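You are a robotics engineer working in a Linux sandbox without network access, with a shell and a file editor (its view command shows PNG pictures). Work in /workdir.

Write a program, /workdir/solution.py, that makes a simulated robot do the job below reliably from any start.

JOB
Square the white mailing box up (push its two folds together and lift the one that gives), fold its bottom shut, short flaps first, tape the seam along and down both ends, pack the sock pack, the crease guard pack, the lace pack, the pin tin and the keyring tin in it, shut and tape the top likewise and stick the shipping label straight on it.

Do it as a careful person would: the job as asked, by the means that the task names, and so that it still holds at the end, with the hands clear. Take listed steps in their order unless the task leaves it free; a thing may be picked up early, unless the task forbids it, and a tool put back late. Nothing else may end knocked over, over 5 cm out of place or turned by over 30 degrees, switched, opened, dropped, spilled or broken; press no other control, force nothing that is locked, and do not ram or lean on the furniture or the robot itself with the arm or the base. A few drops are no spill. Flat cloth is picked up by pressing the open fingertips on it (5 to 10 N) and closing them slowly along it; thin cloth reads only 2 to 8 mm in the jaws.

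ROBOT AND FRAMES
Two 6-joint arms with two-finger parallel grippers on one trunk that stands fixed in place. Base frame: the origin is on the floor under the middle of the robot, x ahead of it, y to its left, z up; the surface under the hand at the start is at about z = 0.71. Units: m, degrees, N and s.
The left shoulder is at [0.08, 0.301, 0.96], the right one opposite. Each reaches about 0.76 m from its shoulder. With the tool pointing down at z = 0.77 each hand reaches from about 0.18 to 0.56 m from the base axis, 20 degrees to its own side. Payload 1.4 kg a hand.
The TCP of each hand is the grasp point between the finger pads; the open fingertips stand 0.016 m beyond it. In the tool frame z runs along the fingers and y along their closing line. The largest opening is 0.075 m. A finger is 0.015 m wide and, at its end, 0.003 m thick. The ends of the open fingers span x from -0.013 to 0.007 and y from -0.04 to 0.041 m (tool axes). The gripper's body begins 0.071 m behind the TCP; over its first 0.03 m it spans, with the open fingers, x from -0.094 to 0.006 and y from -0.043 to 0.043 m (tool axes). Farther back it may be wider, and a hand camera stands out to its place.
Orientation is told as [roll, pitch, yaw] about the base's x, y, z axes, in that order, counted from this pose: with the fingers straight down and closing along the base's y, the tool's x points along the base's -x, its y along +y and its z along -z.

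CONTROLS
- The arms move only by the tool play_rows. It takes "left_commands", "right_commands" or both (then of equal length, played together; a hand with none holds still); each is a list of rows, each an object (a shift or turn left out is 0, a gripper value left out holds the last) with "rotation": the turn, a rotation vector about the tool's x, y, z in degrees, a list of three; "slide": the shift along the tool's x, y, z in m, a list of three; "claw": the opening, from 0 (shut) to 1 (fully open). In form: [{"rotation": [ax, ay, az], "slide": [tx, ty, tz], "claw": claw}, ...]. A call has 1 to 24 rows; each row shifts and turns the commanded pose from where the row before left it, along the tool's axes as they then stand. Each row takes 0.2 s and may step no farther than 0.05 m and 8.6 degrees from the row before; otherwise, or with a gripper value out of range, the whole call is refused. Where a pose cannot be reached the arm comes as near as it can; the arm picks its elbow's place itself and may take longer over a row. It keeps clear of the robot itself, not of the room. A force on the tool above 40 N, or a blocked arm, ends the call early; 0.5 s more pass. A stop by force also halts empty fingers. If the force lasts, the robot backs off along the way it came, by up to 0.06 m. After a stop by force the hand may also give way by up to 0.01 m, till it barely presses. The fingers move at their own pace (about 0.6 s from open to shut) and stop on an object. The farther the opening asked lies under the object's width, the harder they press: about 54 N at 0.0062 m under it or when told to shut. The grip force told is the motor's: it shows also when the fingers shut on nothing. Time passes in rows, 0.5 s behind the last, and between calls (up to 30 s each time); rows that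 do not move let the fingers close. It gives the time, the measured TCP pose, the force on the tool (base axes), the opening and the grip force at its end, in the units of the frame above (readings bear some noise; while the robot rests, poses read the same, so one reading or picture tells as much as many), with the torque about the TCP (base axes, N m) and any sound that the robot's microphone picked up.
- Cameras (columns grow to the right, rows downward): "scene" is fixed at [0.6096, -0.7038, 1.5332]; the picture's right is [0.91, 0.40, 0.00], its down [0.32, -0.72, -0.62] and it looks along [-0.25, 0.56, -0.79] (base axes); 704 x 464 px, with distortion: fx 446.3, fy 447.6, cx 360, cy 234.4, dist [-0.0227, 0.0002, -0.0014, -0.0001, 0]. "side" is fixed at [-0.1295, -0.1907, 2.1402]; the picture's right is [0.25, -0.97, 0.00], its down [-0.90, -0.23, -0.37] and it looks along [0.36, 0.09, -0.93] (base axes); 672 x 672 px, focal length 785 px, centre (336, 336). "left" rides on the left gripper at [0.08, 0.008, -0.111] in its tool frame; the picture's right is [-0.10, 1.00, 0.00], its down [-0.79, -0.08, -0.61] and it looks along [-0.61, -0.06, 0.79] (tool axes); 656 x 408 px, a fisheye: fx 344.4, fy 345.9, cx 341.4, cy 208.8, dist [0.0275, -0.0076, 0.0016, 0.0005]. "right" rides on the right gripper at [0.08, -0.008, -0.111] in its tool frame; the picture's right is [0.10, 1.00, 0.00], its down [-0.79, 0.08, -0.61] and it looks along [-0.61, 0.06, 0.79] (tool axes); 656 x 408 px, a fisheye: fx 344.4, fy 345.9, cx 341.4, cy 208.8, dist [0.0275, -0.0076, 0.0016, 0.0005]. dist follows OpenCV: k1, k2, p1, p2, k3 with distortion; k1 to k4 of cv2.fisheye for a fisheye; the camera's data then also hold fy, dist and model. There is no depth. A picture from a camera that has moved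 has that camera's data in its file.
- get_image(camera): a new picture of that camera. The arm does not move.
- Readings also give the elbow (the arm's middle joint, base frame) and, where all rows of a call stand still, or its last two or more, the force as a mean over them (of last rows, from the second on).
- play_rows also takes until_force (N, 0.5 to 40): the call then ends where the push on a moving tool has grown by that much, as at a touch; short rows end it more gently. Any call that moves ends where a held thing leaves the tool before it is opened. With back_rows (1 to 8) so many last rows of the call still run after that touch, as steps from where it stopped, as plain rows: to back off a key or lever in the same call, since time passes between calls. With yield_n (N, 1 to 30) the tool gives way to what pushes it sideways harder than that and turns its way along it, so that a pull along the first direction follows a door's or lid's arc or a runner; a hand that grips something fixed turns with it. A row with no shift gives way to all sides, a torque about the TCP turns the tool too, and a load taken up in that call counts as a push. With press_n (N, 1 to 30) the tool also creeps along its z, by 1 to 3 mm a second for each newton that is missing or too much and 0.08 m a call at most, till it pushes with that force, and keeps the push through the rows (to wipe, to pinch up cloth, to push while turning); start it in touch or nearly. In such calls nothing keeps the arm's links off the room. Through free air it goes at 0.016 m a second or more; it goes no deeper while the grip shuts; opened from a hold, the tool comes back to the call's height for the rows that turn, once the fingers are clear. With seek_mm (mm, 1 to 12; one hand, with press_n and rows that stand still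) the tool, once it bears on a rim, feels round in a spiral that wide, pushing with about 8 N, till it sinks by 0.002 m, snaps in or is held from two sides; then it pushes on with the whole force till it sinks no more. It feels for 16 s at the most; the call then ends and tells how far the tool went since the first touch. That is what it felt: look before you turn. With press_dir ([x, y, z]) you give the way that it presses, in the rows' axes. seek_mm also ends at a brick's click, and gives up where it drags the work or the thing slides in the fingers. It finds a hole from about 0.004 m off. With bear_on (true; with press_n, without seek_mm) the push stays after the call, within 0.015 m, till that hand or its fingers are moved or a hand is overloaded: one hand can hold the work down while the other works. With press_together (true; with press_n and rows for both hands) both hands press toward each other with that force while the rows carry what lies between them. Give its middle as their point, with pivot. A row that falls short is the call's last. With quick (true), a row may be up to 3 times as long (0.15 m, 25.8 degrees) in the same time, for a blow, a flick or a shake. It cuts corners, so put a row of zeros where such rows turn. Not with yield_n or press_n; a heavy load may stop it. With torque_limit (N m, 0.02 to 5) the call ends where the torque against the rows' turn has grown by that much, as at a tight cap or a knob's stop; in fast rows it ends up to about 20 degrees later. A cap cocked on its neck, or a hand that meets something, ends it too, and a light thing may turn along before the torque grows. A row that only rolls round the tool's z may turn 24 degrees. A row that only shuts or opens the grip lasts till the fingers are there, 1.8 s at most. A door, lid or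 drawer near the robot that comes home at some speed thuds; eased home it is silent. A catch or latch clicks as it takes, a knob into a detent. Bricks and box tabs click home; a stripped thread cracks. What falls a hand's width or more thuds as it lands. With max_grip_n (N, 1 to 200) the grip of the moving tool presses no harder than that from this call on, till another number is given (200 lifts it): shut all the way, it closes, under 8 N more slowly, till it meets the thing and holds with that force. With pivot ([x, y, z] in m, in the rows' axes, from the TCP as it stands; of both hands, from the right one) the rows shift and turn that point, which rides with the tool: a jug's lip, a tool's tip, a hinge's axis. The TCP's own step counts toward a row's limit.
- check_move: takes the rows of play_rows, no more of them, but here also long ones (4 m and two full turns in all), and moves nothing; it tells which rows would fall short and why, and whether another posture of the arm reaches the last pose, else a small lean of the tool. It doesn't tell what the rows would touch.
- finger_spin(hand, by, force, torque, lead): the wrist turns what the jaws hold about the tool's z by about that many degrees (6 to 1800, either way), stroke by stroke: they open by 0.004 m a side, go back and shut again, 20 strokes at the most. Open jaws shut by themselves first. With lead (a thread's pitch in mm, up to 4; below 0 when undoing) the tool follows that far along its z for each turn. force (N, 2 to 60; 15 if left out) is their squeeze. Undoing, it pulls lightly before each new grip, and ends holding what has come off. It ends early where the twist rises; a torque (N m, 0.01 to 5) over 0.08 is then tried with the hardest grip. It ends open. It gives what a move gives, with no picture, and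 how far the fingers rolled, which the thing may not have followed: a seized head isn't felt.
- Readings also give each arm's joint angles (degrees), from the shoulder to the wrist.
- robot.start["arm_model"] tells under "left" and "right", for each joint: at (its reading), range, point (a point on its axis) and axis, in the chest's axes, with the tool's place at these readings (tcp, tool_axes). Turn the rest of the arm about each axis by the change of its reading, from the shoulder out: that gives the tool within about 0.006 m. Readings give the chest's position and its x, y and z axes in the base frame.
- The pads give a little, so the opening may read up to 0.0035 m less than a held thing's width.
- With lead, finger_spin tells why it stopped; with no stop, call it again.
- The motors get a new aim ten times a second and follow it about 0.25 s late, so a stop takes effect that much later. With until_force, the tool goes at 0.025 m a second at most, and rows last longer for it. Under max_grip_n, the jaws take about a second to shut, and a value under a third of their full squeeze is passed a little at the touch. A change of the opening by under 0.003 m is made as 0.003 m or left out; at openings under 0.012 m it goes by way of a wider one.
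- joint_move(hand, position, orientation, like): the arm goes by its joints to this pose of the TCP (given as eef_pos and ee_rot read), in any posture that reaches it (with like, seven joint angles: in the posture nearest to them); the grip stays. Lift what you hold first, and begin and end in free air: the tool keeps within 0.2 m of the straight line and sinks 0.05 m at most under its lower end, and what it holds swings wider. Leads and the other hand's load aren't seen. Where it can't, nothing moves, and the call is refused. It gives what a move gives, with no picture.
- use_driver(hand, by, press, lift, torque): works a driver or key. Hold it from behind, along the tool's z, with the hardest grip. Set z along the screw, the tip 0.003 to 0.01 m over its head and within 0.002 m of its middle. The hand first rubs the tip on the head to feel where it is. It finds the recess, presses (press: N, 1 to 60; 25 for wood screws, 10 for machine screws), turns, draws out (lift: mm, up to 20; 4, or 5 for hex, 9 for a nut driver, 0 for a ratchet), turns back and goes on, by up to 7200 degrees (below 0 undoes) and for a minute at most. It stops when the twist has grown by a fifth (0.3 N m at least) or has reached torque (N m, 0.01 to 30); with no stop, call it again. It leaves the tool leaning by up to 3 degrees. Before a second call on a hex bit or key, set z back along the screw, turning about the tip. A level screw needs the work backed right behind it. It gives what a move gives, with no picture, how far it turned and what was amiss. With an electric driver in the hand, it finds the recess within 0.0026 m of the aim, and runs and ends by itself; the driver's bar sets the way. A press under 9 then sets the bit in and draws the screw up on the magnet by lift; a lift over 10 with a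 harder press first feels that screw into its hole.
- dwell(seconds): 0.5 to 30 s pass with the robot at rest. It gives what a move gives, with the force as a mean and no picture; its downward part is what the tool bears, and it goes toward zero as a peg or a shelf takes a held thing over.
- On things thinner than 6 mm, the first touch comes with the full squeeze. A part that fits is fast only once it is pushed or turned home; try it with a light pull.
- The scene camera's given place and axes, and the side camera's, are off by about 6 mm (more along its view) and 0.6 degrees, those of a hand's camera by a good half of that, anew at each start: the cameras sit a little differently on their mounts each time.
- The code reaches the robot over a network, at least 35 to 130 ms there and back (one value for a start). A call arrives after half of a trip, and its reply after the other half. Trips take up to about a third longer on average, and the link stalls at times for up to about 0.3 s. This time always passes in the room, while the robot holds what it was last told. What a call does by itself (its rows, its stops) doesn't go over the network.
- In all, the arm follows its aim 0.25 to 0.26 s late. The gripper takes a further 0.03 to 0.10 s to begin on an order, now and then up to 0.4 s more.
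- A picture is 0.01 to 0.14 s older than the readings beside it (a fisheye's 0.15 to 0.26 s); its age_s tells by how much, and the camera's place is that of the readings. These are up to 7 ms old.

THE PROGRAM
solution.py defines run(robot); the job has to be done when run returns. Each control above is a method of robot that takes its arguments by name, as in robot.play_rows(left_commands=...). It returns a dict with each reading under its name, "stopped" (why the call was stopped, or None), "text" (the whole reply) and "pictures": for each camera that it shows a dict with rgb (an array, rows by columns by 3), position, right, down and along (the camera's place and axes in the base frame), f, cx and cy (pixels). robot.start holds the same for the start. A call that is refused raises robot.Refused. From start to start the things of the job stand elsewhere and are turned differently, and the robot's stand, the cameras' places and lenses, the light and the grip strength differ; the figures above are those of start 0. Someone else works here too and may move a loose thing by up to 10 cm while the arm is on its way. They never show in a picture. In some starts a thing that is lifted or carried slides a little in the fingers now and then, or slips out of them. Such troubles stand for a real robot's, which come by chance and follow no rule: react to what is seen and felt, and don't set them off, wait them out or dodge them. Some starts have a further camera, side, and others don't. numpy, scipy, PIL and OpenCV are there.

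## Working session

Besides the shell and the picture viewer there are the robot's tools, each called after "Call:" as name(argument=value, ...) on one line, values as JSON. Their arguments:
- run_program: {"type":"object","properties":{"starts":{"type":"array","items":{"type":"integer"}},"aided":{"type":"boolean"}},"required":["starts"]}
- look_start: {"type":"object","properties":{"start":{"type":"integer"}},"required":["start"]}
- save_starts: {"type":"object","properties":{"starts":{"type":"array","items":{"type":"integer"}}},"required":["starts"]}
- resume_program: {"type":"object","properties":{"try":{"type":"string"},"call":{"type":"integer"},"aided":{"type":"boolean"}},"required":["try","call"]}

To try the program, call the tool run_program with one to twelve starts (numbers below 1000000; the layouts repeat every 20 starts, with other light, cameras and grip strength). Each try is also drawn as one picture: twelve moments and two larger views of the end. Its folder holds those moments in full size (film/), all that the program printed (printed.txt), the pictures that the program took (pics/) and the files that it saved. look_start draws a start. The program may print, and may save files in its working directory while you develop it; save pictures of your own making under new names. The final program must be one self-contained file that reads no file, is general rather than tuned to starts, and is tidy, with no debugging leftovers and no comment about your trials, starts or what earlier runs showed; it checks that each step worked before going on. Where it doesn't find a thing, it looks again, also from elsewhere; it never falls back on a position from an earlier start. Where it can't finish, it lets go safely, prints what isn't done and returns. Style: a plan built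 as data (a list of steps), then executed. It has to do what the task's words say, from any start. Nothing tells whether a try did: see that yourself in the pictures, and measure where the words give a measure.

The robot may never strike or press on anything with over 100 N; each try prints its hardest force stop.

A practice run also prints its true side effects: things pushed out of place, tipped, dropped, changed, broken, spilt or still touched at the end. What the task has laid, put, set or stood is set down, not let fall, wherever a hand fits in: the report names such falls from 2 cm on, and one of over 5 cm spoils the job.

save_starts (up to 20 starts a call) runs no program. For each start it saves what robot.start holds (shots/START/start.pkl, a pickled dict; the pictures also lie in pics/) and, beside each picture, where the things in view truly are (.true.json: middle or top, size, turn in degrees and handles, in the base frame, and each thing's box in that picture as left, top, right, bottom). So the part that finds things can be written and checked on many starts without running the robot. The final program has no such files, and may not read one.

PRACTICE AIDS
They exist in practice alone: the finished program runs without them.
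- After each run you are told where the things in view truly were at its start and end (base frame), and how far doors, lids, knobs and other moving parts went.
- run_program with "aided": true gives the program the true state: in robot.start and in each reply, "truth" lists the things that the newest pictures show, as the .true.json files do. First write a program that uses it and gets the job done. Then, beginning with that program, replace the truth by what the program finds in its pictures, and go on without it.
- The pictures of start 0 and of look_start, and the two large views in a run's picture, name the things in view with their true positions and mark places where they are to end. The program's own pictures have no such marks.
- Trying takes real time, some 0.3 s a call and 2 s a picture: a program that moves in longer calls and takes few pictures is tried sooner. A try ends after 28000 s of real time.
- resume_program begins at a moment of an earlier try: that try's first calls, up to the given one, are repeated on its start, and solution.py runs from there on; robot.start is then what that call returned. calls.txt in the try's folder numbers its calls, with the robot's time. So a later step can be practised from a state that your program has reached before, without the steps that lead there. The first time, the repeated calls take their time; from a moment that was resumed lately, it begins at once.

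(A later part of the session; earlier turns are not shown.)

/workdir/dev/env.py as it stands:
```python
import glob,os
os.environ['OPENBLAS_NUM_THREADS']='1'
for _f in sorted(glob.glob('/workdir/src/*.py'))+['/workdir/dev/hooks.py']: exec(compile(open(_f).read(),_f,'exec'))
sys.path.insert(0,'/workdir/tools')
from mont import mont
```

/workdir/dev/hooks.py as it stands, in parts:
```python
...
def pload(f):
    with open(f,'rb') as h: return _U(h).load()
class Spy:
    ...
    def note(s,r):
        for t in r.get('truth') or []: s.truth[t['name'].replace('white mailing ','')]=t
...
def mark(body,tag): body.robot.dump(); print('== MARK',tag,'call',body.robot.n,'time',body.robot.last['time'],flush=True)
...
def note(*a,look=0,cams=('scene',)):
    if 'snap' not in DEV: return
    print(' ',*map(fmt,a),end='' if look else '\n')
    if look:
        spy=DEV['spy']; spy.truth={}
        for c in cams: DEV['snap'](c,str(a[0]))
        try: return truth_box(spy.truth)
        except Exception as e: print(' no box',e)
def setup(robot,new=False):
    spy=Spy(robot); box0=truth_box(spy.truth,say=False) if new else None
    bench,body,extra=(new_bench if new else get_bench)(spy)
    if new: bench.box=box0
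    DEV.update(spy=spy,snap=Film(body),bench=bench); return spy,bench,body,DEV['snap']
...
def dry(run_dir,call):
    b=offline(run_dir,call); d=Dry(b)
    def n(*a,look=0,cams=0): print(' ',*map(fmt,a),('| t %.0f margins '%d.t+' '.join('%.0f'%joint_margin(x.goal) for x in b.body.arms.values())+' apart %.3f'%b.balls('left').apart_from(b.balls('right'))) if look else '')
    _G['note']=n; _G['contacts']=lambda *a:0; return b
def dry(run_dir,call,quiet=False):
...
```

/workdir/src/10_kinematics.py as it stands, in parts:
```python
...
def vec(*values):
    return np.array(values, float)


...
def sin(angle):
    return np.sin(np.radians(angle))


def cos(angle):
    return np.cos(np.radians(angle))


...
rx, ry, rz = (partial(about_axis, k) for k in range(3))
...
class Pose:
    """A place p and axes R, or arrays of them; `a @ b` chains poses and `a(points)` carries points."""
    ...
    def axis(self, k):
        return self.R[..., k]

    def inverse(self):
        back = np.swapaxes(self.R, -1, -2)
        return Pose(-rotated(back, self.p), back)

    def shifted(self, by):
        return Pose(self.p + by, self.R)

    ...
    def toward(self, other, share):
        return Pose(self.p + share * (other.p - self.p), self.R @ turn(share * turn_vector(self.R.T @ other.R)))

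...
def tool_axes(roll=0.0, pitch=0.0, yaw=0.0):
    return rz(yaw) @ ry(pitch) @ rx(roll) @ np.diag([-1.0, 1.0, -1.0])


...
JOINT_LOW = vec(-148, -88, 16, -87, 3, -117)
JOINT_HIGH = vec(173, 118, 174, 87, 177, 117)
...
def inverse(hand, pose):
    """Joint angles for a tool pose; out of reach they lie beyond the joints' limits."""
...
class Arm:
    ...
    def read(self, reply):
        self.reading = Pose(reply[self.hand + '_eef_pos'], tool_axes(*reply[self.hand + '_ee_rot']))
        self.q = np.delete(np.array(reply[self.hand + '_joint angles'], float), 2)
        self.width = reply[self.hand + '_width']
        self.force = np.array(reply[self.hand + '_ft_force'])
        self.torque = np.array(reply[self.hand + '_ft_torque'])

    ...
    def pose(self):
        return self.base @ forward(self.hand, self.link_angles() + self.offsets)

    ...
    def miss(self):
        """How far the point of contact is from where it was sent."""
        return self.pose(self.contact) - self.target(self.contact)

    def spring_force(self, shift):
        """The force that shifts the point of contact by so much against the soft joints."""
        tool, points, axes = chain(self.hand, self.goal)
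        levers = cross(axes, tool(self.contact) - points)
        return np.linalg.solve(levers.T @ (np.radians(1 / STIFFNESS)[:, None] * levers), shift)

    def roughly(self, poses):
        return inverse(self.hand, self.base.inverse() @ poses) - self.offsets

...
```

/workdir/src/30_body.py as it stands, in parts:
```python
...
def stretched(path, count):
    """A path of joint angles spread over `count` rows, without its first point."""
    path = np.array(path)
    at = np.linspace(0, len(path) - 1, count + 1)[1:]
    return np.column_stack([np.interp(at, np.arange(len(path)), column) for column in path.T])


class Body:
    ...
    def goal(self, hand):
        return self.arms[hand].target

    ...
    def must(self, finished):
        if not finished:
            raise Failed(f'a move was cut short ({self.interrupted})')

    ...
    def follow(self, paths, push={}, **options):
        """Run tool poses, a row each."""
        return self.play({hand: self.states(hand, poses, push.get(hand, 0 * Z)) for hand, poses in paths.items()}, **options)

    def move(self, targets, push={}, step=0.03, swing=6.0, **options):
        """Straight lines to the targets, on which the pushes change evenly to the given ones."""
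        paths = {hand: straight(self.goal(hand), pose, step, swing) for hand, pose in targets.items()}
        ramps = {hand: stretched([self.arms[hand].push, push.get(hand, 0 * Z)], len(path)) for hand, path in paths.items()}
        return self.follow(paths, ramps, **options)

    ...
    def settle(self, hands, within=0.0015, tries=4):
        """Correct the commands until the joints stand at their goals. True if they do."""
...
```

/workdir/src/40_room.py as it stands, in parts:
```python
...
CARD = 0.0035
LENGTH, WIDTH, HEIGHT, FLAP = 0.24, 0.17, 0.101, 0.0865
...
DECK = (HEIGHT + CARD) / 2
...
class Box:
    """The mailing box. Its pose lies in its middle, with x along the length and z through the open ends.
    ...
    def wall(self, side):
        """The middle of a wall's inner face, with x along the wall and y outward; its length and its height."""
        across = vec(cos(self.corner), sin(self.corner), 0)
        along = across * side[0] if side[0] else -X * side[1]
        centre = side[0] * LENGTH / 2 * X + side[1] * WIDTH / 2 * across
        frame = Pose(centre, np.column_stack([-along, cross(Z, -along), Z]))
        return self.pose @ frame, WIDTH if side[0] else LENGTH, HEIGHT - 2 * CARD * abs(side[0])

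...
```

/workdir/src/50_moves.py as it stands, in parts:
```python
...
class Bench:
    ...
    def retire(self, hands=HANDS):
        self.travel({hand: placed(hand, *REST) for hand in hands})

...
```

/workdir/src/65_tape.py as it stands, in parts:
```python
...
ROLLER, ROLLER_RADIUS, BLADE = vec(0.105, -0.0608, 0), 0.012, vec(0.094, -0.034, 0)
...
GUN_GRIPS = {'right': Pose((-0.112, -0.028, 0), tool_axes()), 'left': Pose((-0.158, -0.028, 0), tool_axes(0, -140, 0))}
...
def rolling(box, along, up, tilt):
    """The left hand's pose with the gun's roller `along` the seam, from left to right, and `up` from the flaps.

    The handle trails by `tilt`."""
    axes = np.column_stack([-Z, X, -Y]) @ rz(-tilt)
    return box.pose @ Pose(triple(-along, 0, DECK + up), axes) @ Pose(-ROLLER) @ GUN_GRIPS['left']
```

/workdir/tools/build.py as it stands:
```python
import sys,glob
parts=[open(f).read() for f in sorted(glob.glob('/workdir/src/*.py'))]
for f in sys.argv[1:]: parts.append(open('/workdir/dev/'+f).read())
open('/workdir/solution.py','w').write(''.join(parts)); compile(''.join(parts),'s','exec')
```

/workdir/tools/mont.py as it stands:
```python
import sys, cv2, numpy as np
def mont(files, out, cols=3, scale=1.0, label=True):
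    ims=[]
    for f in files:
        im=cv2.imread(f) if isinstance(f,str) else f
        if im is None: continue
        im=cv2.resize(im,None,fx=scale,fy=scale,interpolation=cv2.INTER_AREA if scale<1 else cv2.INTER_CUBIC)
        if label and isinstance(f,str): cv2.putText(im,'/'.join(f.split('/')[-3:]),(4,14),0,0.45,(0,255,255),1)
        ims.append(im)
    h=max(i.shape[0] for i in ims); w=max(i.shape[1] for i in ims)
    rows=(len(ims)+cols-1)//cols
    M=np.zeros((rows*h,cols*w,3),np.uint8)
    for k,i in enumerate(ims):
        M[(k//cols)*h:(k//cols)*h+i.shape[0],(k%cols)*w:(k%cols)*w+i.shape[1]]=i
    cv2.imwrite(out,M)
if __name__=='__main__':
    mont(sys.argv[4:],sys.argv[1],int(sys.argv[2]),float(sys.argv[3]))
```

View /workdir/view/a.png

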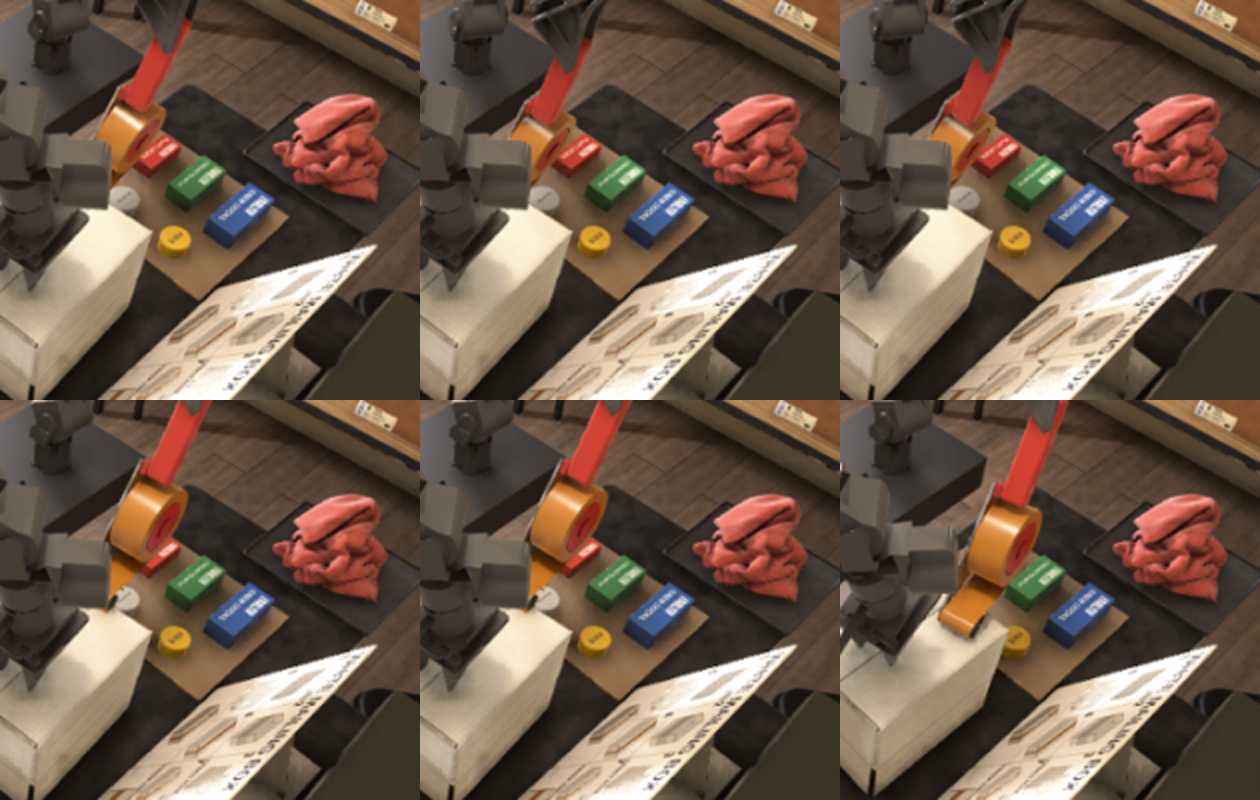

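```bash
cd /workdir && cat > dev/x23.py <<'E'
C=('scene','side')
def where(bench):
    p=bench.box.pose.inverse()(bench.body.pose('left')(bench.body.arms['left'].contact)); return vec(-p[0],p[1],p[2]-DECK)
def rep(bench,tag=''):
    a=bench.body.arms['left']; F=a.spring_force(a.miss)-a.push; R=bench.box.pose.R
    print('  ',tag,'at',(where(bench)*1000).round(),'miss',(a.miss@R*(-1000,1000,1000)).round(),'ext',(F@R*(-1,1,1)).round(1))
def go(bench):
    body=bench.body; box=bench.box; arm=body.arms['left']
    e=LENGTH/2+CARD; r=ROLLER_RADIUS; g=25; u=box.pose.axis(0); v=box.pose.axis(1)
    body.move({'left':rolling(box,-e-r-0.015,0.035,g)},step=0.01); body.move({'left':rolling(box,-0.10,0.03,g)},step=0.01); body.settle(['left']); rep(bench)
    body.move({'left':rolling(box,-0.10,r,g)},step=0.003,rest=2); rep(bench,'touch')
    P=rolling(box,-0.10,r,g)
    for f in (1,3,6):
        body.follow({'left':[P]*4},{'left':stretched([arm.push,-f*Z],4)},rest=2); rep(bench,f)
    note('pressed',look=1,cams=C+('right',)); mark(body,'pressed')
    for x in (-0.09,-0.08,-0.07,-0.06,-0.045,-0.03):
        body.move({'left':rolling(box,x,r,g)},{'left':-6*Z},step=0.003,rest=2); rep(bench,x)
    P=body.goal('left'); body.follow({'left':[P]*4},{'left':stretched([arm.push,-9*Z],4)},rest=2); rep(bench,9)
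    body.move({'right':body.goal('right').shifted(0.04*Z-0.04*u)},step=0.008); bench.retire(['right']); rep(bench,'alone')
    note('alone',look=1,cams=C); mark(body,'alone')
    for x in (-0.015,0,0.015,0.03):
        body.move({'left':rolling(box,x,r,g)},{'left':-9*Z},step=0.003,rest=2); rep(bench,x)
    note('on',look=1,cams=C)
    P=body.goal('left'); body.follow({'left':[P]*6},{'left':stretched([arm.push,0*Z],6)},rest=2); rep(bench,0)
    for x in (0.015,0.03):
        body.move({'left':rolling(box,0.03+x,r+x,g)},step=0.003,rest=2); rep(bench,x)
    note('up',look=1,cams=C)
def run(robot):
    spy,bench,body,snap=setup(robot); go(bench)
E
python3 tools/build.py hooks.py x23.py
```

```text
(no output)
```

Call:
resume_program(try="057_start40", call=180, aided=true)

```text
start 40: the program ran to its end; ended at 382 s after 36 calls; force stops 0; side effects: tape gun is still touched; picture: runs/059_start40/film.png
truly, at the start (base frame, m): white mailing box middle [0.335, 0.035, 0.712], turned -90.0 degrees; sock pack middle [0.445, 0.37, 0.735], turned -90.0 degrees; white mailing box inside top [0.29, 0.035, 0.798], turned -90.0 degrees; crease guard pack middle [0.35, 0.375, 0.733], turned -90.0 degrees; lace pack middle [0.26, 0.38, 0.729], turned -90.0 degrees; pin tin middle [0.405, 0.25, 0.729], turned -90.0 degrees; keyring tin middle [0.29, 0.255, 0.727], turned -90.0 degrees; shipping label middle [0.37, -0.512, 0.791], turned -90.0 degrees; white mailing box front bottom flap middle [0.241, 0.035, 0.712], turned to 0.0 degrees (shut 90.0, open 0.0); white mailing box left bottom flap middle [0.245, 0.07, 0.719], turned to 0.0 degrees (shut 90.0, open 0.0); white mailing box left wall middle [0.335, 0.07, 0.719], turned to 2.0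 degrees (shut 90.0, open 0.0); white mailing box back bottom flap middle [0.241, -0.135, 0.722], turned to 0.0 degrees (shut 90.0, open 0.0); white mailing box back wall middle [0.335, -0.135, 0.722], turned to 178.0 degrees (shut 90.0, open 0.0); white mailing box right bottom flap middle [0.245, -0.17, 0.715], turned to -0.0 degrees (shut 90.0, open 0.0); white mailing box right wall middle [0.335, -0.17, 0.715], turned to 2.0 degrees (shut 90.0, open 0.0); white mailing box front top flap middle [0.429, 0.035, 0.712], turned to 0.0 degrees (shut 90.0, open 0.0)
truly, at the end (base frame, m): white mailing box middle [0.267, -0.023, 0.846], turned -85.0 degrees; sock pack middle [0.445, 0.37, 0.735], turned -90.0 degrees; white mailing box inside top [0.354, -0.015, 0.891], turned -85.0 degrees; crease guard pack middle [0.35, 0.375, 0.733], turned -90.0 degrees; lace pack middle [0.26, 0.38, 0.729], turned -90.0 degrees; pin tin middle [0.405, 0.25, 0.729], turned -90.0 degrees; keyring tin middle [0.29, 0.255, 0.727], turned -90.0 degrees; shipping label middle [0.37, -0.512, 0.791], turned -90.0 degrees; red tape gun middle [0.352, 0.029, 1.046], turned -85.0 degrees; white mailing box left bottom flap middle [0.347, 0.064, 0.892], turned to 91.3 degrees (shut 90.0, open 0.0); label feeder middle [0.396, -0.512, 0.753], turned -90.0 degrees; white mailing box back bottom flap middle [0.397, -0.01, 0.897], turned to 90.3 degrees (shut 90.0, open 0.0); white mailing box front bottom flap middle [0.31, -0.019, 0.897], turned to 90.4 degrees (shut 90.0, open 0.0); tan work board middle [0.365, -0.44, 0.713], turned -90.0 degrees; white mailing box right bottom flap middle [0.361, -0.093, 0.892], turned to 91.3 degrees (shut 90.0, open 0.0); white mailing box left wall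 middle [0.343, 0.107, 0.846], turned to 90.0 degrees (shut 90.0, open 0.0)
truly, parts that move: white mailing box front bottom flap turns from 90 (shut) to 0 (open) degrees: 0 at the start, 0 to 90.4 on the way, 90.4 at the end; white mailing box left bottom flap turns from 90 (shut) to 0 (open) degrees: 0 at the start, 0 to 91.3 on the way, 91.3 at the end; white mailing box left wall turns from 90 (shut) to 0 (open) degrees: 2 at the start, 2 to 90 on the way, 90 at the end; white mailing box back bottom flap turns from 90 (shut) to 0 (open) degrees: 0 at the start, 0 to 90.3 on the way, 90.3 at the end; white mailing box back wall turns from 90 (shut) to 0 (open) degrees: 178 at the start, 90 to 178 on the way, 90 at the end; white mailing box right bottom flap turns from 90 (shut) to 0 (open) degrees: -0 at the start, -0 to 91.3 on the way, 91.3 at the end; white mailing box right wall turns from 90 (shut) to 0 (open) degrees: 2 at the start, 2 to 90 on the way, 90 at the end; white mailing box front top flap turns from 90 (shut) to 0 (open) degrees: 0 at the start, 0 to 0 on the way, 0 at the end
== RESUMED 191
    at [-99.  -1.  31.] miss [ 1. -1.  1.] ext [ 0.2 -0.1 -0.1]
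   touch at [-99.   1.  15.] miss [1. 1. 3.] ext [-0.7  0.6  1.2]
   1 at [-99.   2.  14.] miss [1. 2. 2.] ext [-0.5  0.5  1.9]
  !! 201 343.3 play_rows {'heard': 'rip'} None
   3 at [-100.    2.   12.] miss [0. 2. 0.] ext [-0.3  0.3  3.5]
   6 at [-99.   1.  13.] miss [1. 1. 1.] ext [-0.2  0.2  6.4]
  pressed   box [ 0.355 -0.014  0.846] u [-0.09  1.   -0.  ] w [ 0. -0. -1.] yaw 95.4 corner 90.0 fit mm 0.7/8 B:91,91,90,90 T:0,-0,0,0
== MARK pressed call 205 time 345.1
   -0.09 at [-88.  -6.  13.] miss [ 2. -6.  1.] ext [ 1.  -0.8  4.8]
  !! 207 349.4 play_rows {'heard': 'rip'} None
   -0.08 at [-80.  -8.  13.] miss [-0. -8.  1.] ext [ 0.8 -0.8  4.9]
   -0.07 at [-73. -10.  14.] miss [ -3. -10.   2.] ext [ 0.  -0.6  5.7]
   -0.06 at [-64. -11.  13.] miss [ -4. -11.   1.] ext [ 0.  -0.7  5.7]
  !! 210 355.3 play_rows {'heard': 'rip'} None
   -0.045 at [-50. -11.  13.] miss [ -5. -11.   1.] ext [-0.2 -0.5  5.9]
  !! 211 357.5 play_rows {'heard': 'rip'} None
   -0.03 at [-36. -13.  13.] miss [ -6. -13.   1.] ext [-0.4 -0.6  6.1]
   9 at [-35. -14.  14.] miss [ -5. -14.   2.] ext [-0.2 -0.7  8.9]
   alone at [-35. -13.  13.] miss [ -5. -13.   1.] ext [-0.2 -0.7  8.9]
  alone   box [ 0.354 -0.014  0.846] u [-0.09  1.   -0.  ] w [ 0. -0. -1.] yaw 95.3 corner 90.0 fit mm 0.6/6 B:91,0,90,90 T:0,0,0,0
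== MARK alone call 216 time 365.0
   -0.015 at [-22. -15.  14.] miss [ -7. -15.   2.] ext [-0.6 -0.6  9.4]
  !! 218 369.8 play_rows {'heard': 'rip'} None
   0 at [ -6. -13.  13.] miss [ -6. -13.   1.] ext [-0.4 -0.6  9.1]
  !! 219 372.1 play_rows {'heard': 'rip'} None
   0.015 at [  9. -13.  14.] miss [ -6. -13.   2.] ext [-0.5 -0.6  9.3]
  !! 220 374.3 play_rows {'heard': 'rip'} None
   0.03 at [ 24. -14.  13.] miss [ -6. -14.   1.] ext [-0.5 -0.6  9.2]
  on   box [ 0.354 -0.015  0.846] u [-0.09  1.   -0.  ] w [ 0. -0. -1.] yaw 95.3 corner 90.0 fit mm 0.6/6 B:91,91,90,90 T:0,0,0,0
   0 at [29. -3. 12.] miss [-1. -3.  1.] ext [-0.1 -0.1  0.1]
   0.015 at [45. -4. 25.] miss [ 1. -4. -2.] ext [ 0.8 -0.6 -1. ]
   0.03 at [59. -2. 40.] miss [-0. -2. -1.] ext [ 0.3 -0.3 -0.5]
  up   box [ 0.354 -0.015  0.846] u [-0.09  1.   -0.  ] w [ 0. -0. -1.] yaw 95.3 corner 90.0 fit mm 0.6/6 B:91,91,90,90 T:0,0,0,0
```

```bash
cd /workdir && tools/z 3 scene 330 110 480 280 2.7 1 2 3; cp view/a.png view/b.png; python3 - <<'E'
exec(open('/workdir/dev/env.py').read())
V=[v for v in pload(sorted(glob.glob('/workdir/runs/*'))[-1]+'/views.pkl') if v.name=='side']
ims=[cv2.resize(cv2.cvtColor(v.rgb,cv2.COLOR_RGB2BGR)[90:300,220:420],None,fx=2.02,fy=2.02,interpolation=cv2.INTER_CUBIC) for v in V[1:]]
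a=cv2.imread('view/b.png'); b=np.hstack(ims); w=min(a.shape[1],b.shape[1]); cv2.imwrite('view/a.png',np.vstack([a[:,:w],b[:,:w]]))
E
```

```text
3
```

View /workdir/view/a.png

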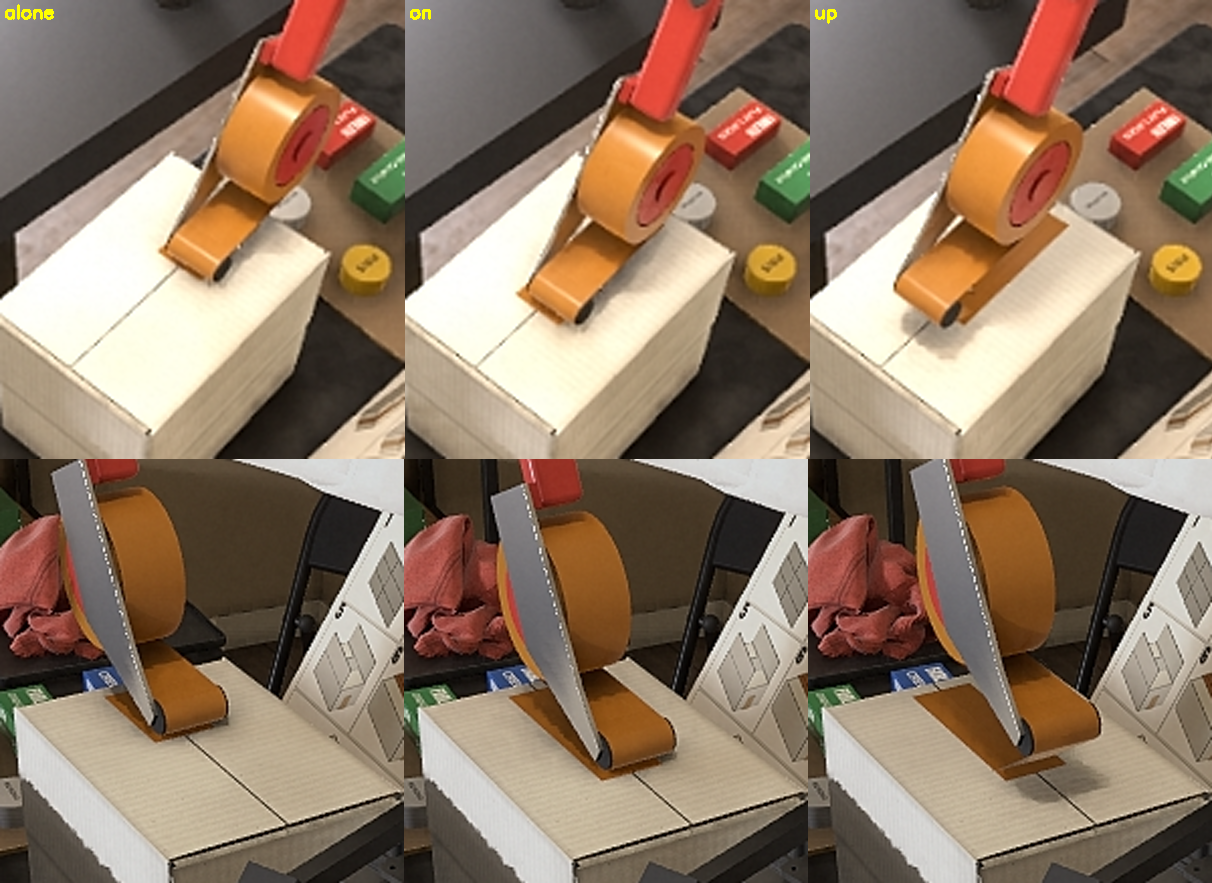

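```bash
cd /workdir
cat > dev/x24.py <<'E'
C=('scene','side')
def where(bench):
    p=bench.box.pose.inverse()(bench.body.pose('left')(bench.body.arms['left'].contact)); return vec(-p[0],p[1],p[2]-DECK)
def rep(bench,tag=''):
    a=bench.body.arms['left']; F=a.spring_force(a.miss)-a.push; R=bench.box.pose.R
    print('  ',tag,'at',(where(bench)*1000).round(),'ext',(F@R*(-1,1,1)).round(1))
def go(bench):
    body=bench.body; box=bench.box; arm=body.arms['left']
    e=LENGTH/2+CARD; r=ROLLER_RADIUS; g=25; u=box.pose.axis(0); v=box.pose.axis(1); hold=body.goal('right'); S={'y':0.0}
    def to(x,z,t=g,push=0*Z,rows=4,back=False,steer=0.6):
        end=rolling(box,x,z,t).shifted(S['y']*v); start=body.goal('left')
        P={'left':[start.toward(end,(k+1)/rows) for k in range(rows)]}; F={'left':stretched([arm.push,push],rows)}
        if back: P['right']=[hold]*rows; F['right']=-13*Z-F['left']*(1,1,0)
        body.must(body.follow(P,F,rest=1)); rep(bench,'%.0f %.0f'%(x*1000,z*1000)); S['y']-=steer*where(bench)[1]
    to(-e-r,-0.03,back=True,steer=0); to(-e-r,-0.03,push=-4*u,back=True)
    to(-e-r,-0.018,push=-4*u,back=True); to(-e-r,-0.006,push=-4*u,back=True); to(-e-r,-0.006,push=-0.5*u,back=True)
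    to(-e-r+0.002,0.006,push=-0.3*u,back=True); to(-e-0.002,r,back=True); to(-e+0.01,r,push=-0.5*Z); to(-e+0.01,r,push=-6*Z)
    for x in np.linspace(-e+0.01,-0.03,6)[1:]: to(x,r,push=-6*Z)
    body.move({'right':body.goal('right').shifted(0.04*Z-0.04*u)},step=0.008); bench.retire(['right'])
    note('alone',look=1,cams=C); mark(body,'alone')
    for x,t in zip(np.linspace(-0.03,e-0.008,8)[1:],np.linspace(25,10,8)[1:]): to(x,r,t,push=-6*Z)
    to(e-0.008,r,10)
    note('end',look=1,cams=C); mark(body,'end')
    def span(L,f,t=10): to(e+L*cos(f)+r*sin(f),-L*sin(f)+r*cos(f),t,rows=5)
    span(0.02,10); span(0.045,20); span(0.07,25); note('out',look=1,cams=C); mark(body,'out')
    for f in (32,39,46,53): span(0.07,f); note(f,look=1,cams=C)
    body.move({'left':body.goal('left').shifted(-0.04*u+0.04*Z)},step=0.008); body.move({'left':body.goal('left').shifted(0.1*Z)},step=0.015); note('away',look=1,cams=C); mark(body,'away')
def run(robot):
    spy,bench,body,snap=setup(robot); go(bench)
E
python3 tools/build.py hooks.py x24.py
```

```text
(no output)
```

Call:
resume_program(try="057_start40", call=180, aided=true)

```text
start 40: the program crashed; ended at 366 s after 24 calls; force stops 0; side effects: tape gun is still touched; picture: runs/060_start40/film.png
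truly, at the start (base frame, m): white mailing box middle [0.335, 0.035, 0.712], turned -90.0 degrees; sock pack middle [0.445, 0.37, 0.735], turned -90.0 degrees; white mailing box inside top [0.29, 0.035, 0.798], turned -90.0 degrees; crease guard pack middle [0.35, 0.375, 0.733], turned -90.0 degrees; lace pack middle [0.26, 0.38, 0.729], turned -90.0 degrees; pin tin middle [0.405, 0.25, 0.729], turned -90.0 degrees; keyring tin middle [0.29, 0.255, 0.727], turned -90.0 degrees; shipping label middle [0.37, -0.512, 0.791], turned -90.0 degrees; white mailing box front bottom flap middle [0.241, 0.035, 0.712], turned to 0.0 degrees (shut 90.0, open 0.0); white mailing box left bottom flap middle [0.245, 0.07, 0.719], turned to 0.0 degrees (shut 90.0, open 0.0); white mailing box left wall middle [0.335, 0.07, 0.719], turned to 2.0 degrees (shut 90.0, open 0.0); white mailing box back bottom flap middle [0.241, -0.135, 0.722], turned to 0.0 degrees (shut 90.0, open 0.0); white mailing box back wall middle [0.335, -0.135, 0.722], turned to 178.0 degrees (shut 90.0, open 0.0); white mailing box right bottom flap middle [0.245, -0.17, 0.715], turned to -0.0 degrees (shut 90.0, open 0.0); white mailing box right wall middle [0.335, -0.17, 0.715], turned to 2.0 degrees (shut 90.0, open 0.0); white mailing box front top flap middle [0.429, 0.035, 0.712], turned to 0.0 degrees (shut 90.0, open 0.0)
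truly, at the end (base frame, m): white mailing box middle [0.281, -0.174, 0.846], turned -89.0 degrees; sock pack middle [0.445, 0.37, 0.735], turned -90.0 degrees; white mailing box inside top [0.367, -0.172, 0.891], turned -89.0 degrees; crease guard pack middle [0.35, 0.375, 0.733], turned -90.0 degrees; lace pack middle [0.26, 0.38, 0.729], turned -90.0 degrees; pin tin middle [0.405, 0.25, 0.729], turned -90.0 degrees; keyring tin middle [0.29, 0.255, 0.727], turned -90.0 degrees; shipping label middle [0.37, -0.512, 0.791], turned -90.0 degrees; red tape gun middle [0.366, 0.017, 1.001], turned -167.0 degrees; white mailing box right wall middle [0.37, -0.294, 0.846], turned to 89.9 degrees (shut 90.0, open 0.0); white mailing box right bottom flap middle [0.369, -0.251, 0.893], turned to 90.4 degrees (shut 90.0, open 0.0); white mailing box left bottom flap middle [0.366, -0.093, 0.893], turned to 90.9 degrees (shut 90.0, open 0.0); label feeder middle [0.396, -0.512, 0.753], turned -90.0 degrees; white mailing box left wall middle [0.365, -0.05, 0.846], turned to 89.9 degrees (shut 90.0, open 0.0); white mailing box back bottom flap middle [0.411, -0.171, 0.897], turned to 90.1 degrees (shut 90.0, open 0.0); tan work board middle [0.365, -0.44, 0.713], turned -90.0 degrees
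truly, parts that move: white mailing box front bottom flap turns from 90 (shut) to 0 (open) degrees: 0 at the start, 0 to 90.3 on the way, 90.3 at the end; white mailing box left bottom flap turns from 90 (shut) to 0 (open) degrees: 0 at the start, 0 to 91 on the way, 90.9 at the end; white mailing box left wall turns from 90 (shut) to 0 (open) degrees: 2 at the start, 2 to 89.9 on the way, 89.9 at the end; white mailing box back bottom flap turns from 90 (shut) to 0 (open) degrees: 0 at the start, 0 to 90.3 on the way, 90.1 at the end; white mailing box back wall turns from 90 (shut) to 0 (open) degrees: 178 at the start, 90 to 178 on the way, 90.1 at the end; white mailing box right bottom flap turns from 90 (shut) to 0 (open) degrees: -0 at the start, -0 to 90.8 on the way, 90.4 at the end; white mailing box right wall turns from 90 (shut) to 0 (open) degrees: 2 at the start, 2 to 90 on the way, 89.9 at the end; white mailing box front top flap turns from 90 (shut) to 0 (open) degrees: 0 at the start, 0 to 0 on the way, 0 at the end
p'} None
   -136 -18 at [-139.   -0.  -25.] ext [-2.1 -1.5 -3.1]
  !! 195 333.9 play_rows {'heard': 'rip'} None
   -136 -6 at [-139.    1.  -13.] ext [-2.5 -1.2 -2.6]
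   -136 -6 at [-136.    1.   -7.] ext [ 0.1 -0.4 -0.8]
   -134 6 at [-133.   -2.    4.] ext [ 1.  -1.  -1.9]
   -126 12 at [-126.   -1.   10.] ext [ 1.1 -0.9 -1.7]
  !! 199 340.5 play_rows {'heard': 'rip'} None
   -114 12 at [-125.   -8.    9.] ext [-1.1 -0.1  1. ]
  !! 200 342.1 play_rows {'heard': 'snap'} None
   -114 12 at [-153.   38.  -25.] ext [-4.3  2.7  7.3]
   -97 12 at [-145.   28.  -41.] ext [-3.6  2.4  5.3]
   -80 12 at [-131.   12.  -44.] ext [-3.3  2.1  5. ]
   -63 12 at [-129.    4.  -50.] ext [-5.3  2.8  6.7]
   -47 12 at [-129.    1.  -56.] ext [-7.1  3.3  8.1]
   -30 12 at [-128.   -1.  -63.] ext [-8.6  3.7  9.2]
  alone   box [ 0.349 -0.044  0.846] u [-0.11  0.99 -0.  ] w [ 0. -0. -1.] yaw 96.1 corner 90.1 fit mm 0.6/6 B:91,0,90,90 T:0,0,0,0
== MARK alone call 209 time 356.1
   -9 12 at [-76.   1. -50.] ext [-3.4  1.8  5.3]
   12 12 at [-59.  -1. -48.] ext [-3.   1.6  5.2]
   32 12 at [-38.  -3. -45.] ext [-2.6  1.4  4.8]
   53 12 at [-13.  -3. -40.] ext [-2.   1.2  4.4]
   74 12 at [ 12.  -3. -36.] ext [-1.5  1.   4. ]
   95 12 at [ 27.  -5. -35.] ext [-1.7  0.9  3.9]
Traceback (most recent call last):
  File "solution.py", line 1573, in run
    spy,bench,body,snap=setup(robot); go(bench)
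                                      ~~^^^^^^^
  File "solution.py", line 1565, in go
    for x,t in zip(np.linspace(-0.03,e-0.008,8)[1:],np.linspace(25,10,8)[1:]): to(x,r,t,push=-6*Z)
                                                                               ~~^^^^^^^^^^^^^^^^^
  File "solution.py", line 1558, in to
    body.must(body.follow(P,F,rest=1)); rep(bench,'%.0f %.0f'%(x*1000,z*1000)); S['y']-=steer*where(bench)[1]
              ~~~~~~~~~~~^^^^^^^^^^^^
  File "solution.py", line 621, in follow
    return self.play({hand: self.states(hand, poses, push.get(hand, 0 * Z)) for hand, poses in paths.items()}, **options)
                            ~~~~~~~~~~~^^^^^^^^^^^^^^^^^^^^^^^^^^^^^^^^^^^^
  File "solution.py", line 616, in states
    raise Failed(f'the {hand} hand cannot reach where it has to go')
<run_path>.Failed: the left hand cannot reach where it has to go
```

```bash
cd /workdir && head -8 runs/060_start40/printed.txt | cut -c1-150; python3 - <<'E'
import cv2,glob,numpy as np
f=sorted(glob.glob('runs/060_start40/film/*.png')); print(f)
ims=[cv2.resize(cv2.imread(x)[90:300,300:520],None,fx=1.9,fy=1.9,interpolation=cv2.INTER_CUBIC) for x in f[-6:]]
cv2.imwrite('view/a.png',np.vstack([np.hstack(ims[:3]),np.hstack(ims[3:])]))
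E
```

```text
== RESUMED 191
   -136 -30 at [-138.   -2.  -27.] ext [-1.8  1.1  2.5]
   -136 -30 at [-139.   -2.  -28.] ext [-5.9  1.1  2.3]
  !! 194 332.3 play_rows {'heard': 'rip'} None
   -136 -18 at [-139.   -0.  -25.] ext [-2.1 -1.5 -3.1]
  !! 195 333.9 play_rows {'heard': 'rip'} None
   -136 -6 at [-139.    1.  -13.] ext [-2.5 -1.2 -2.6]
   -136 -6 at [-136.    1.   -7.] ext [ 0.1 -0.4 -0.8]
['runs/060_start40/film/00_326s.png', 'runs/060_start40/film/01_326s.png', 'runs/060_start40/film/02_344s.png', 'runs/060_start40/film/03_344s.png', 'runs/060_start40/film/04_344s.png', 'runs/060_start40/film/05_344s.png', 'runs/060_start40/film/06_356s.png', 'runs/060_start40/film/07_356s.png', 'runs/060_start40/film/08_356s.png', 'runs/060_start40/film/09_356s.png', 'runs/060_start40/film/10_366s.png', 'runs/060_start40/film/11_366s.png']
```

View /workdir/view/a.png

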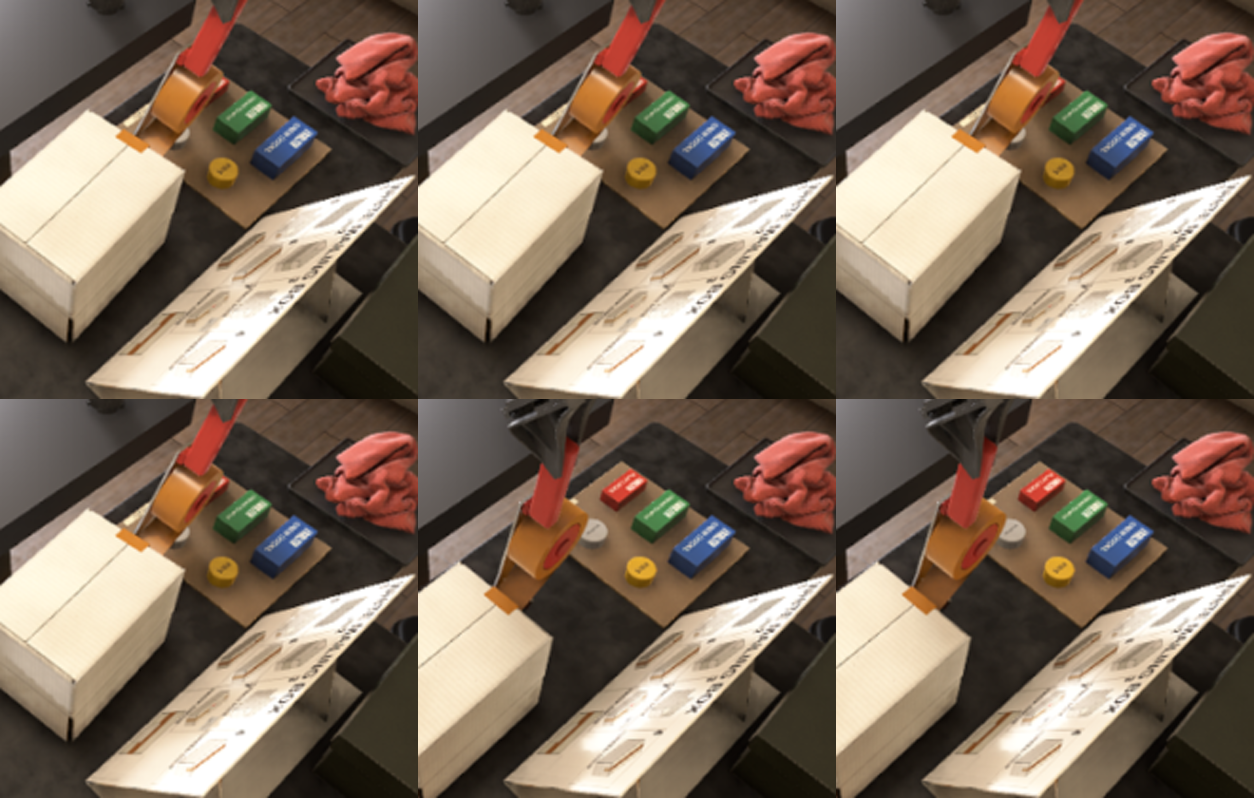

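```bash
cd /workdir && cat > dev/t6.py <<'E'
exec(open('/workdir/dev/env.py').read())
b=dry('/workdir/runs/057_start40',180); a=b.body.arms['left']; e=LENGTH/2+CARD
def m(q): 
    d=np.minimum(q-JOINT_LOW,JOINT_HIGH-q); return '%4.0f(j%d)'%(d.min(),d.argmin()+1)
for beta in (140,150,160):
  GUN_GRIPS['left']=Pose((-0.158,-0.028,0),tool_axes(0,-beta,0))
  for z in (0.846,0.762):
    for x,y,h in ((.355,-.014,95),(.31,-.1,90),(.31,.05,90),(.41,-.1,90),(.41,.05,90)):
        box=Box(Pose((x,y,z),rz(h)))
        print(beta,z,x,y,h,'wall',m(a.roughly(rolling(box,-e-.012,-.03,25))),'mid',m(a.roughly(rolling(box,0,.012,25))),'edge',*[m(a.roughly(rolling(box,e,.012,t))) for t in (15,25,35)],'cut',*[m(a.roughly(rolling(box,e+.063,-.035,t))) for t in (5,15,25)])
E
python3 dev/t6.py
```

```text
140 0.846 0.355 -0.014 95 wall   43(j4) mid   40(j4) edge   16(j4)   38(j4)   55(j4) cut  -53(j3)   19(j4)   45(j4)
140 0.846 0.31 -0.1 90 wall   44(j4) mid   38(j4) edge  -25(j3)   33(j4)   52(j6) cut  -72(j3)  -37(j3)   38(j4)
140 0.846 0.31 0.05 90 wall   33(j4) mid   36(j4) edge   23(j4)   38(j4)   51(j4) cut    6(j4)   30(j4)   48(j4)
140 0.846 0.41 -0.1 90 wall   54(j4) mid   44(j4) edge  -43(j3)   35(j4)   58(j4) cut  -78(j3)  -50(j3)   34(j3)
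140 0.846 0.41 0.05 90 wall   46(j4) mid   44(j4) edge   29(j4)   45(j4)   59(j4) cut  -22(j3)   36(j4)   54(j4)
140 0.762 0.355 -0.014 95 wall   35(j3) mid   50(j3) edge   39(j4)   57(j4)   47(j3) cut  -10(j3)   42(j4)   54(j6)
140 0.762 0.31 -0.1 90 wall   34(j3) mid   56(j3) edge   30(j4)   53(j6)   52(j6) cut  -53(j3)   30(j4)   49(j6)
140 0.762 0.31 0.05 90 wall   39(j3) mid   44(j3) edge   43(j4)   53(j3)   36(j3) cut   30(j4)   50(j4)   52(j3)
140 0.762 0.41 -0.1 90 wall   47(j3) mid   64(j4) edge   31(j3)   57(j4)   61(j6) cut  -63(j3)    5(j3)   59(j5)
140 0.762 0.41 0.05 90 wall   50(j3) mid   55(j3) edge   50(j4)   64(j4)   49(j3) cut   36(j4)   56(j4)   63(j3)
150 0.846 0.355 -0.014 95 wall   45(j2) mid   50(j4) edge   29(j4)   47(j5)   55(j5) cut  -41(j3)   32(j4)   43(j5)
150 0.846 0.31 -0.1 90 wall   46(j2) mid   47(j4) edge   14(j4)   42(j5)   47(j5) cut  -65(j3)  -18(j3)   39(j5)
150 0.846 0.31 0.05 90 wall   45(j4) mid   46(j4) edge   34(j4)   48(j4)   50(j3) cut   20(j4)   40(j5)   47(j5)
150 0.846 0.41 -0.1 90 wall   56(j3) mid   57(j4) edge  -19(j3)   49(j4)   59(j5) cut  -69(j3)  -35(j3)   47(j3)
150 0.846 0.41 0.05 90 wall   57(j3) mid   57(j4) edge   44(j4)   58(j4)   59(j3) cut   30(j4)   50(j4)   59(j5)
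150 0.762 0.355 -0.014 95 wall   26(j3) mid   43(j3) edge   41(j5)   47(j5)   42(j3) cut   26(j4)   38(j5)   43(j5)
150 0.762 0.31 -0.1 90 wall   26(j3) mid   50(j3) edge   37(j5)   41(j5)   47(j5) cut  -44(j3)   35(j5)   39(j5)
150 0.762 0.31 0.05 90 wall   29(j3) mid   36(j3) edge   44(j5)   46(j3)   30(j3) cut   35(j5)   40(j5)   46(j3)
150 0.762 0.41 -0.1 90 wall   37(j3) mid   59(j3) edge   45(j5)   52(j5)   59(j5) cut  -51(j3)   32(j3)   48(j5)
150 0.762 0.41 0.05 90 wall   39(j3) mid   45(j3) edge   56(j5)   55(j3)   40(j3) cut   43(j5)   50(j5)   56(j3)
160 0.846 0.355 -0.014 95 wall   37(j2) mid   49(j5) edge   30(j5)   36(j5)   42(j5) cut  -13(j3)   28(j5)   32(j5)
160 0.846 0.31 -0.1 90 wall   39(j3) mid   38(j5) edge   27(j5)   30(j5)   34(j5) cut  -55(j3)   25(j3)   28(j5)
160 0.846 0.31 0.05 90 wall   39(j2) mid   42(j2) edge   33(j5)   41(j5)   43(j3) cut   25(j5)   29(j5)   35(j5)
160 0.846 0.41 -0.1 90 wall   46(j3) mid   53(j5) edge   32(j3)   42(j5)   48(j5) cut  -58(j3)   12(j3)   38(j5)
160 0.846 0.41 0.05 90 wall   46(j3) mid   55(j3) edge   47(j5)   57(j5)   50(j3) cut   35(j5)   41(j5)   49(j5)
160 0.762 0.355 -0.014 95 wall   17(j3) mid   35(j3) edge   30(j5)   35(j5)   37(j3) cut   24(j5)   28(j5)   32(j5)
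160 0.762 0.31 -0.1 90 wall   19(j3) mid   38(j5) edge   26(j5)   30(j5)   34(j5) cut  -28(j3)   25(j5)   28(j5)
160 0.762 0.31 0.05 90 wall   19(j3) mid   28(j3) edge   33(j5)   39(j3)   24(j3) cut   25(j5)   29(j5)   34(j5)
160 0.762 0.41 -0.1 90 wall   28(j3) mid   51(j3) edge   36(j5)   42(j5)   48(j5) cut  -35(j3)   33(j5)   38(j5)
160 0.762 0.41 0.05 90 wall   28(j3) mid   36(j3) edge   47(j5)   47(j3)   33(j3) cut   35(j5)   41(j5)   49(j5)
```

```bash
cd /workdir && python3 - <<'E'
s=open('dev/x24.py').read()
s=s.replace("to(-e-r+0.002,0.006,push=-0.3*u,back=True); to(-e-0.002,r,back=True); to(-e+0.01,r,push=-0.5*Z); to(-e+0.01,r,push=-6*Z)",
"to(-e-r+0.001,r,back=True); to(-e,r+0.006,back=True); to(-e+0.02,r+0.005); to(-e+0.02,r,push=-0.5*Z); assert where(bench)[0]>-e+0.01; to(-e+0.02,r,push=-6*Z,rows=6)")
s=s.replace("np.linspace(-e+0.01,-0.03,6)","np.linspace(-e+0.02,-0.05,4)").replace("np.linspace(-0.03,e-0.008,8)[1:],np.linspace(25,10,8)","np.linspace(-0.05,e-0.012,8)[1:],np.linspace(25,18,8)")
s=s.replace("to(e-0.008,r,10)","to(e-0.012,r,18)").replace("t=10): to(","t=18): to(")
s=s.replace("span(0.02,10); span(0.045,20); span(0.07,25);","span(0.02,5); span(0.045,10); span(0.07,12);").replace("(32,39,46,53): span(0.07,f); note(f,look=1,cams=C)","(18,24,30,36,42): span(0.07,f); snap(C[1],str(f))").replace("def go(bench):","def go(bench,snap):").replace("go(bench)\n","go(bench,snap)\n")
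s=s.replace("S['y']-=steer*where(bench)[1]","S['y']-=steer*where(bench)[1]; assert np.linalg.norm(arm.miss)<0.03")
open('dev/x24.py','w').write(s)
E
python3 tools/build.py hooks.py x24.py; cat tools/p
```

```text
#!/bin/bash
# print latest run's output
d=$(ls -d /workdir/runs/*|tail -1); n=$(basename $d | cut -d_ -f1)
for x in /workdir/runs/${n}_*; do echo "# $x"; cut -c1-${W:-230} $x/printed.txt; done
```

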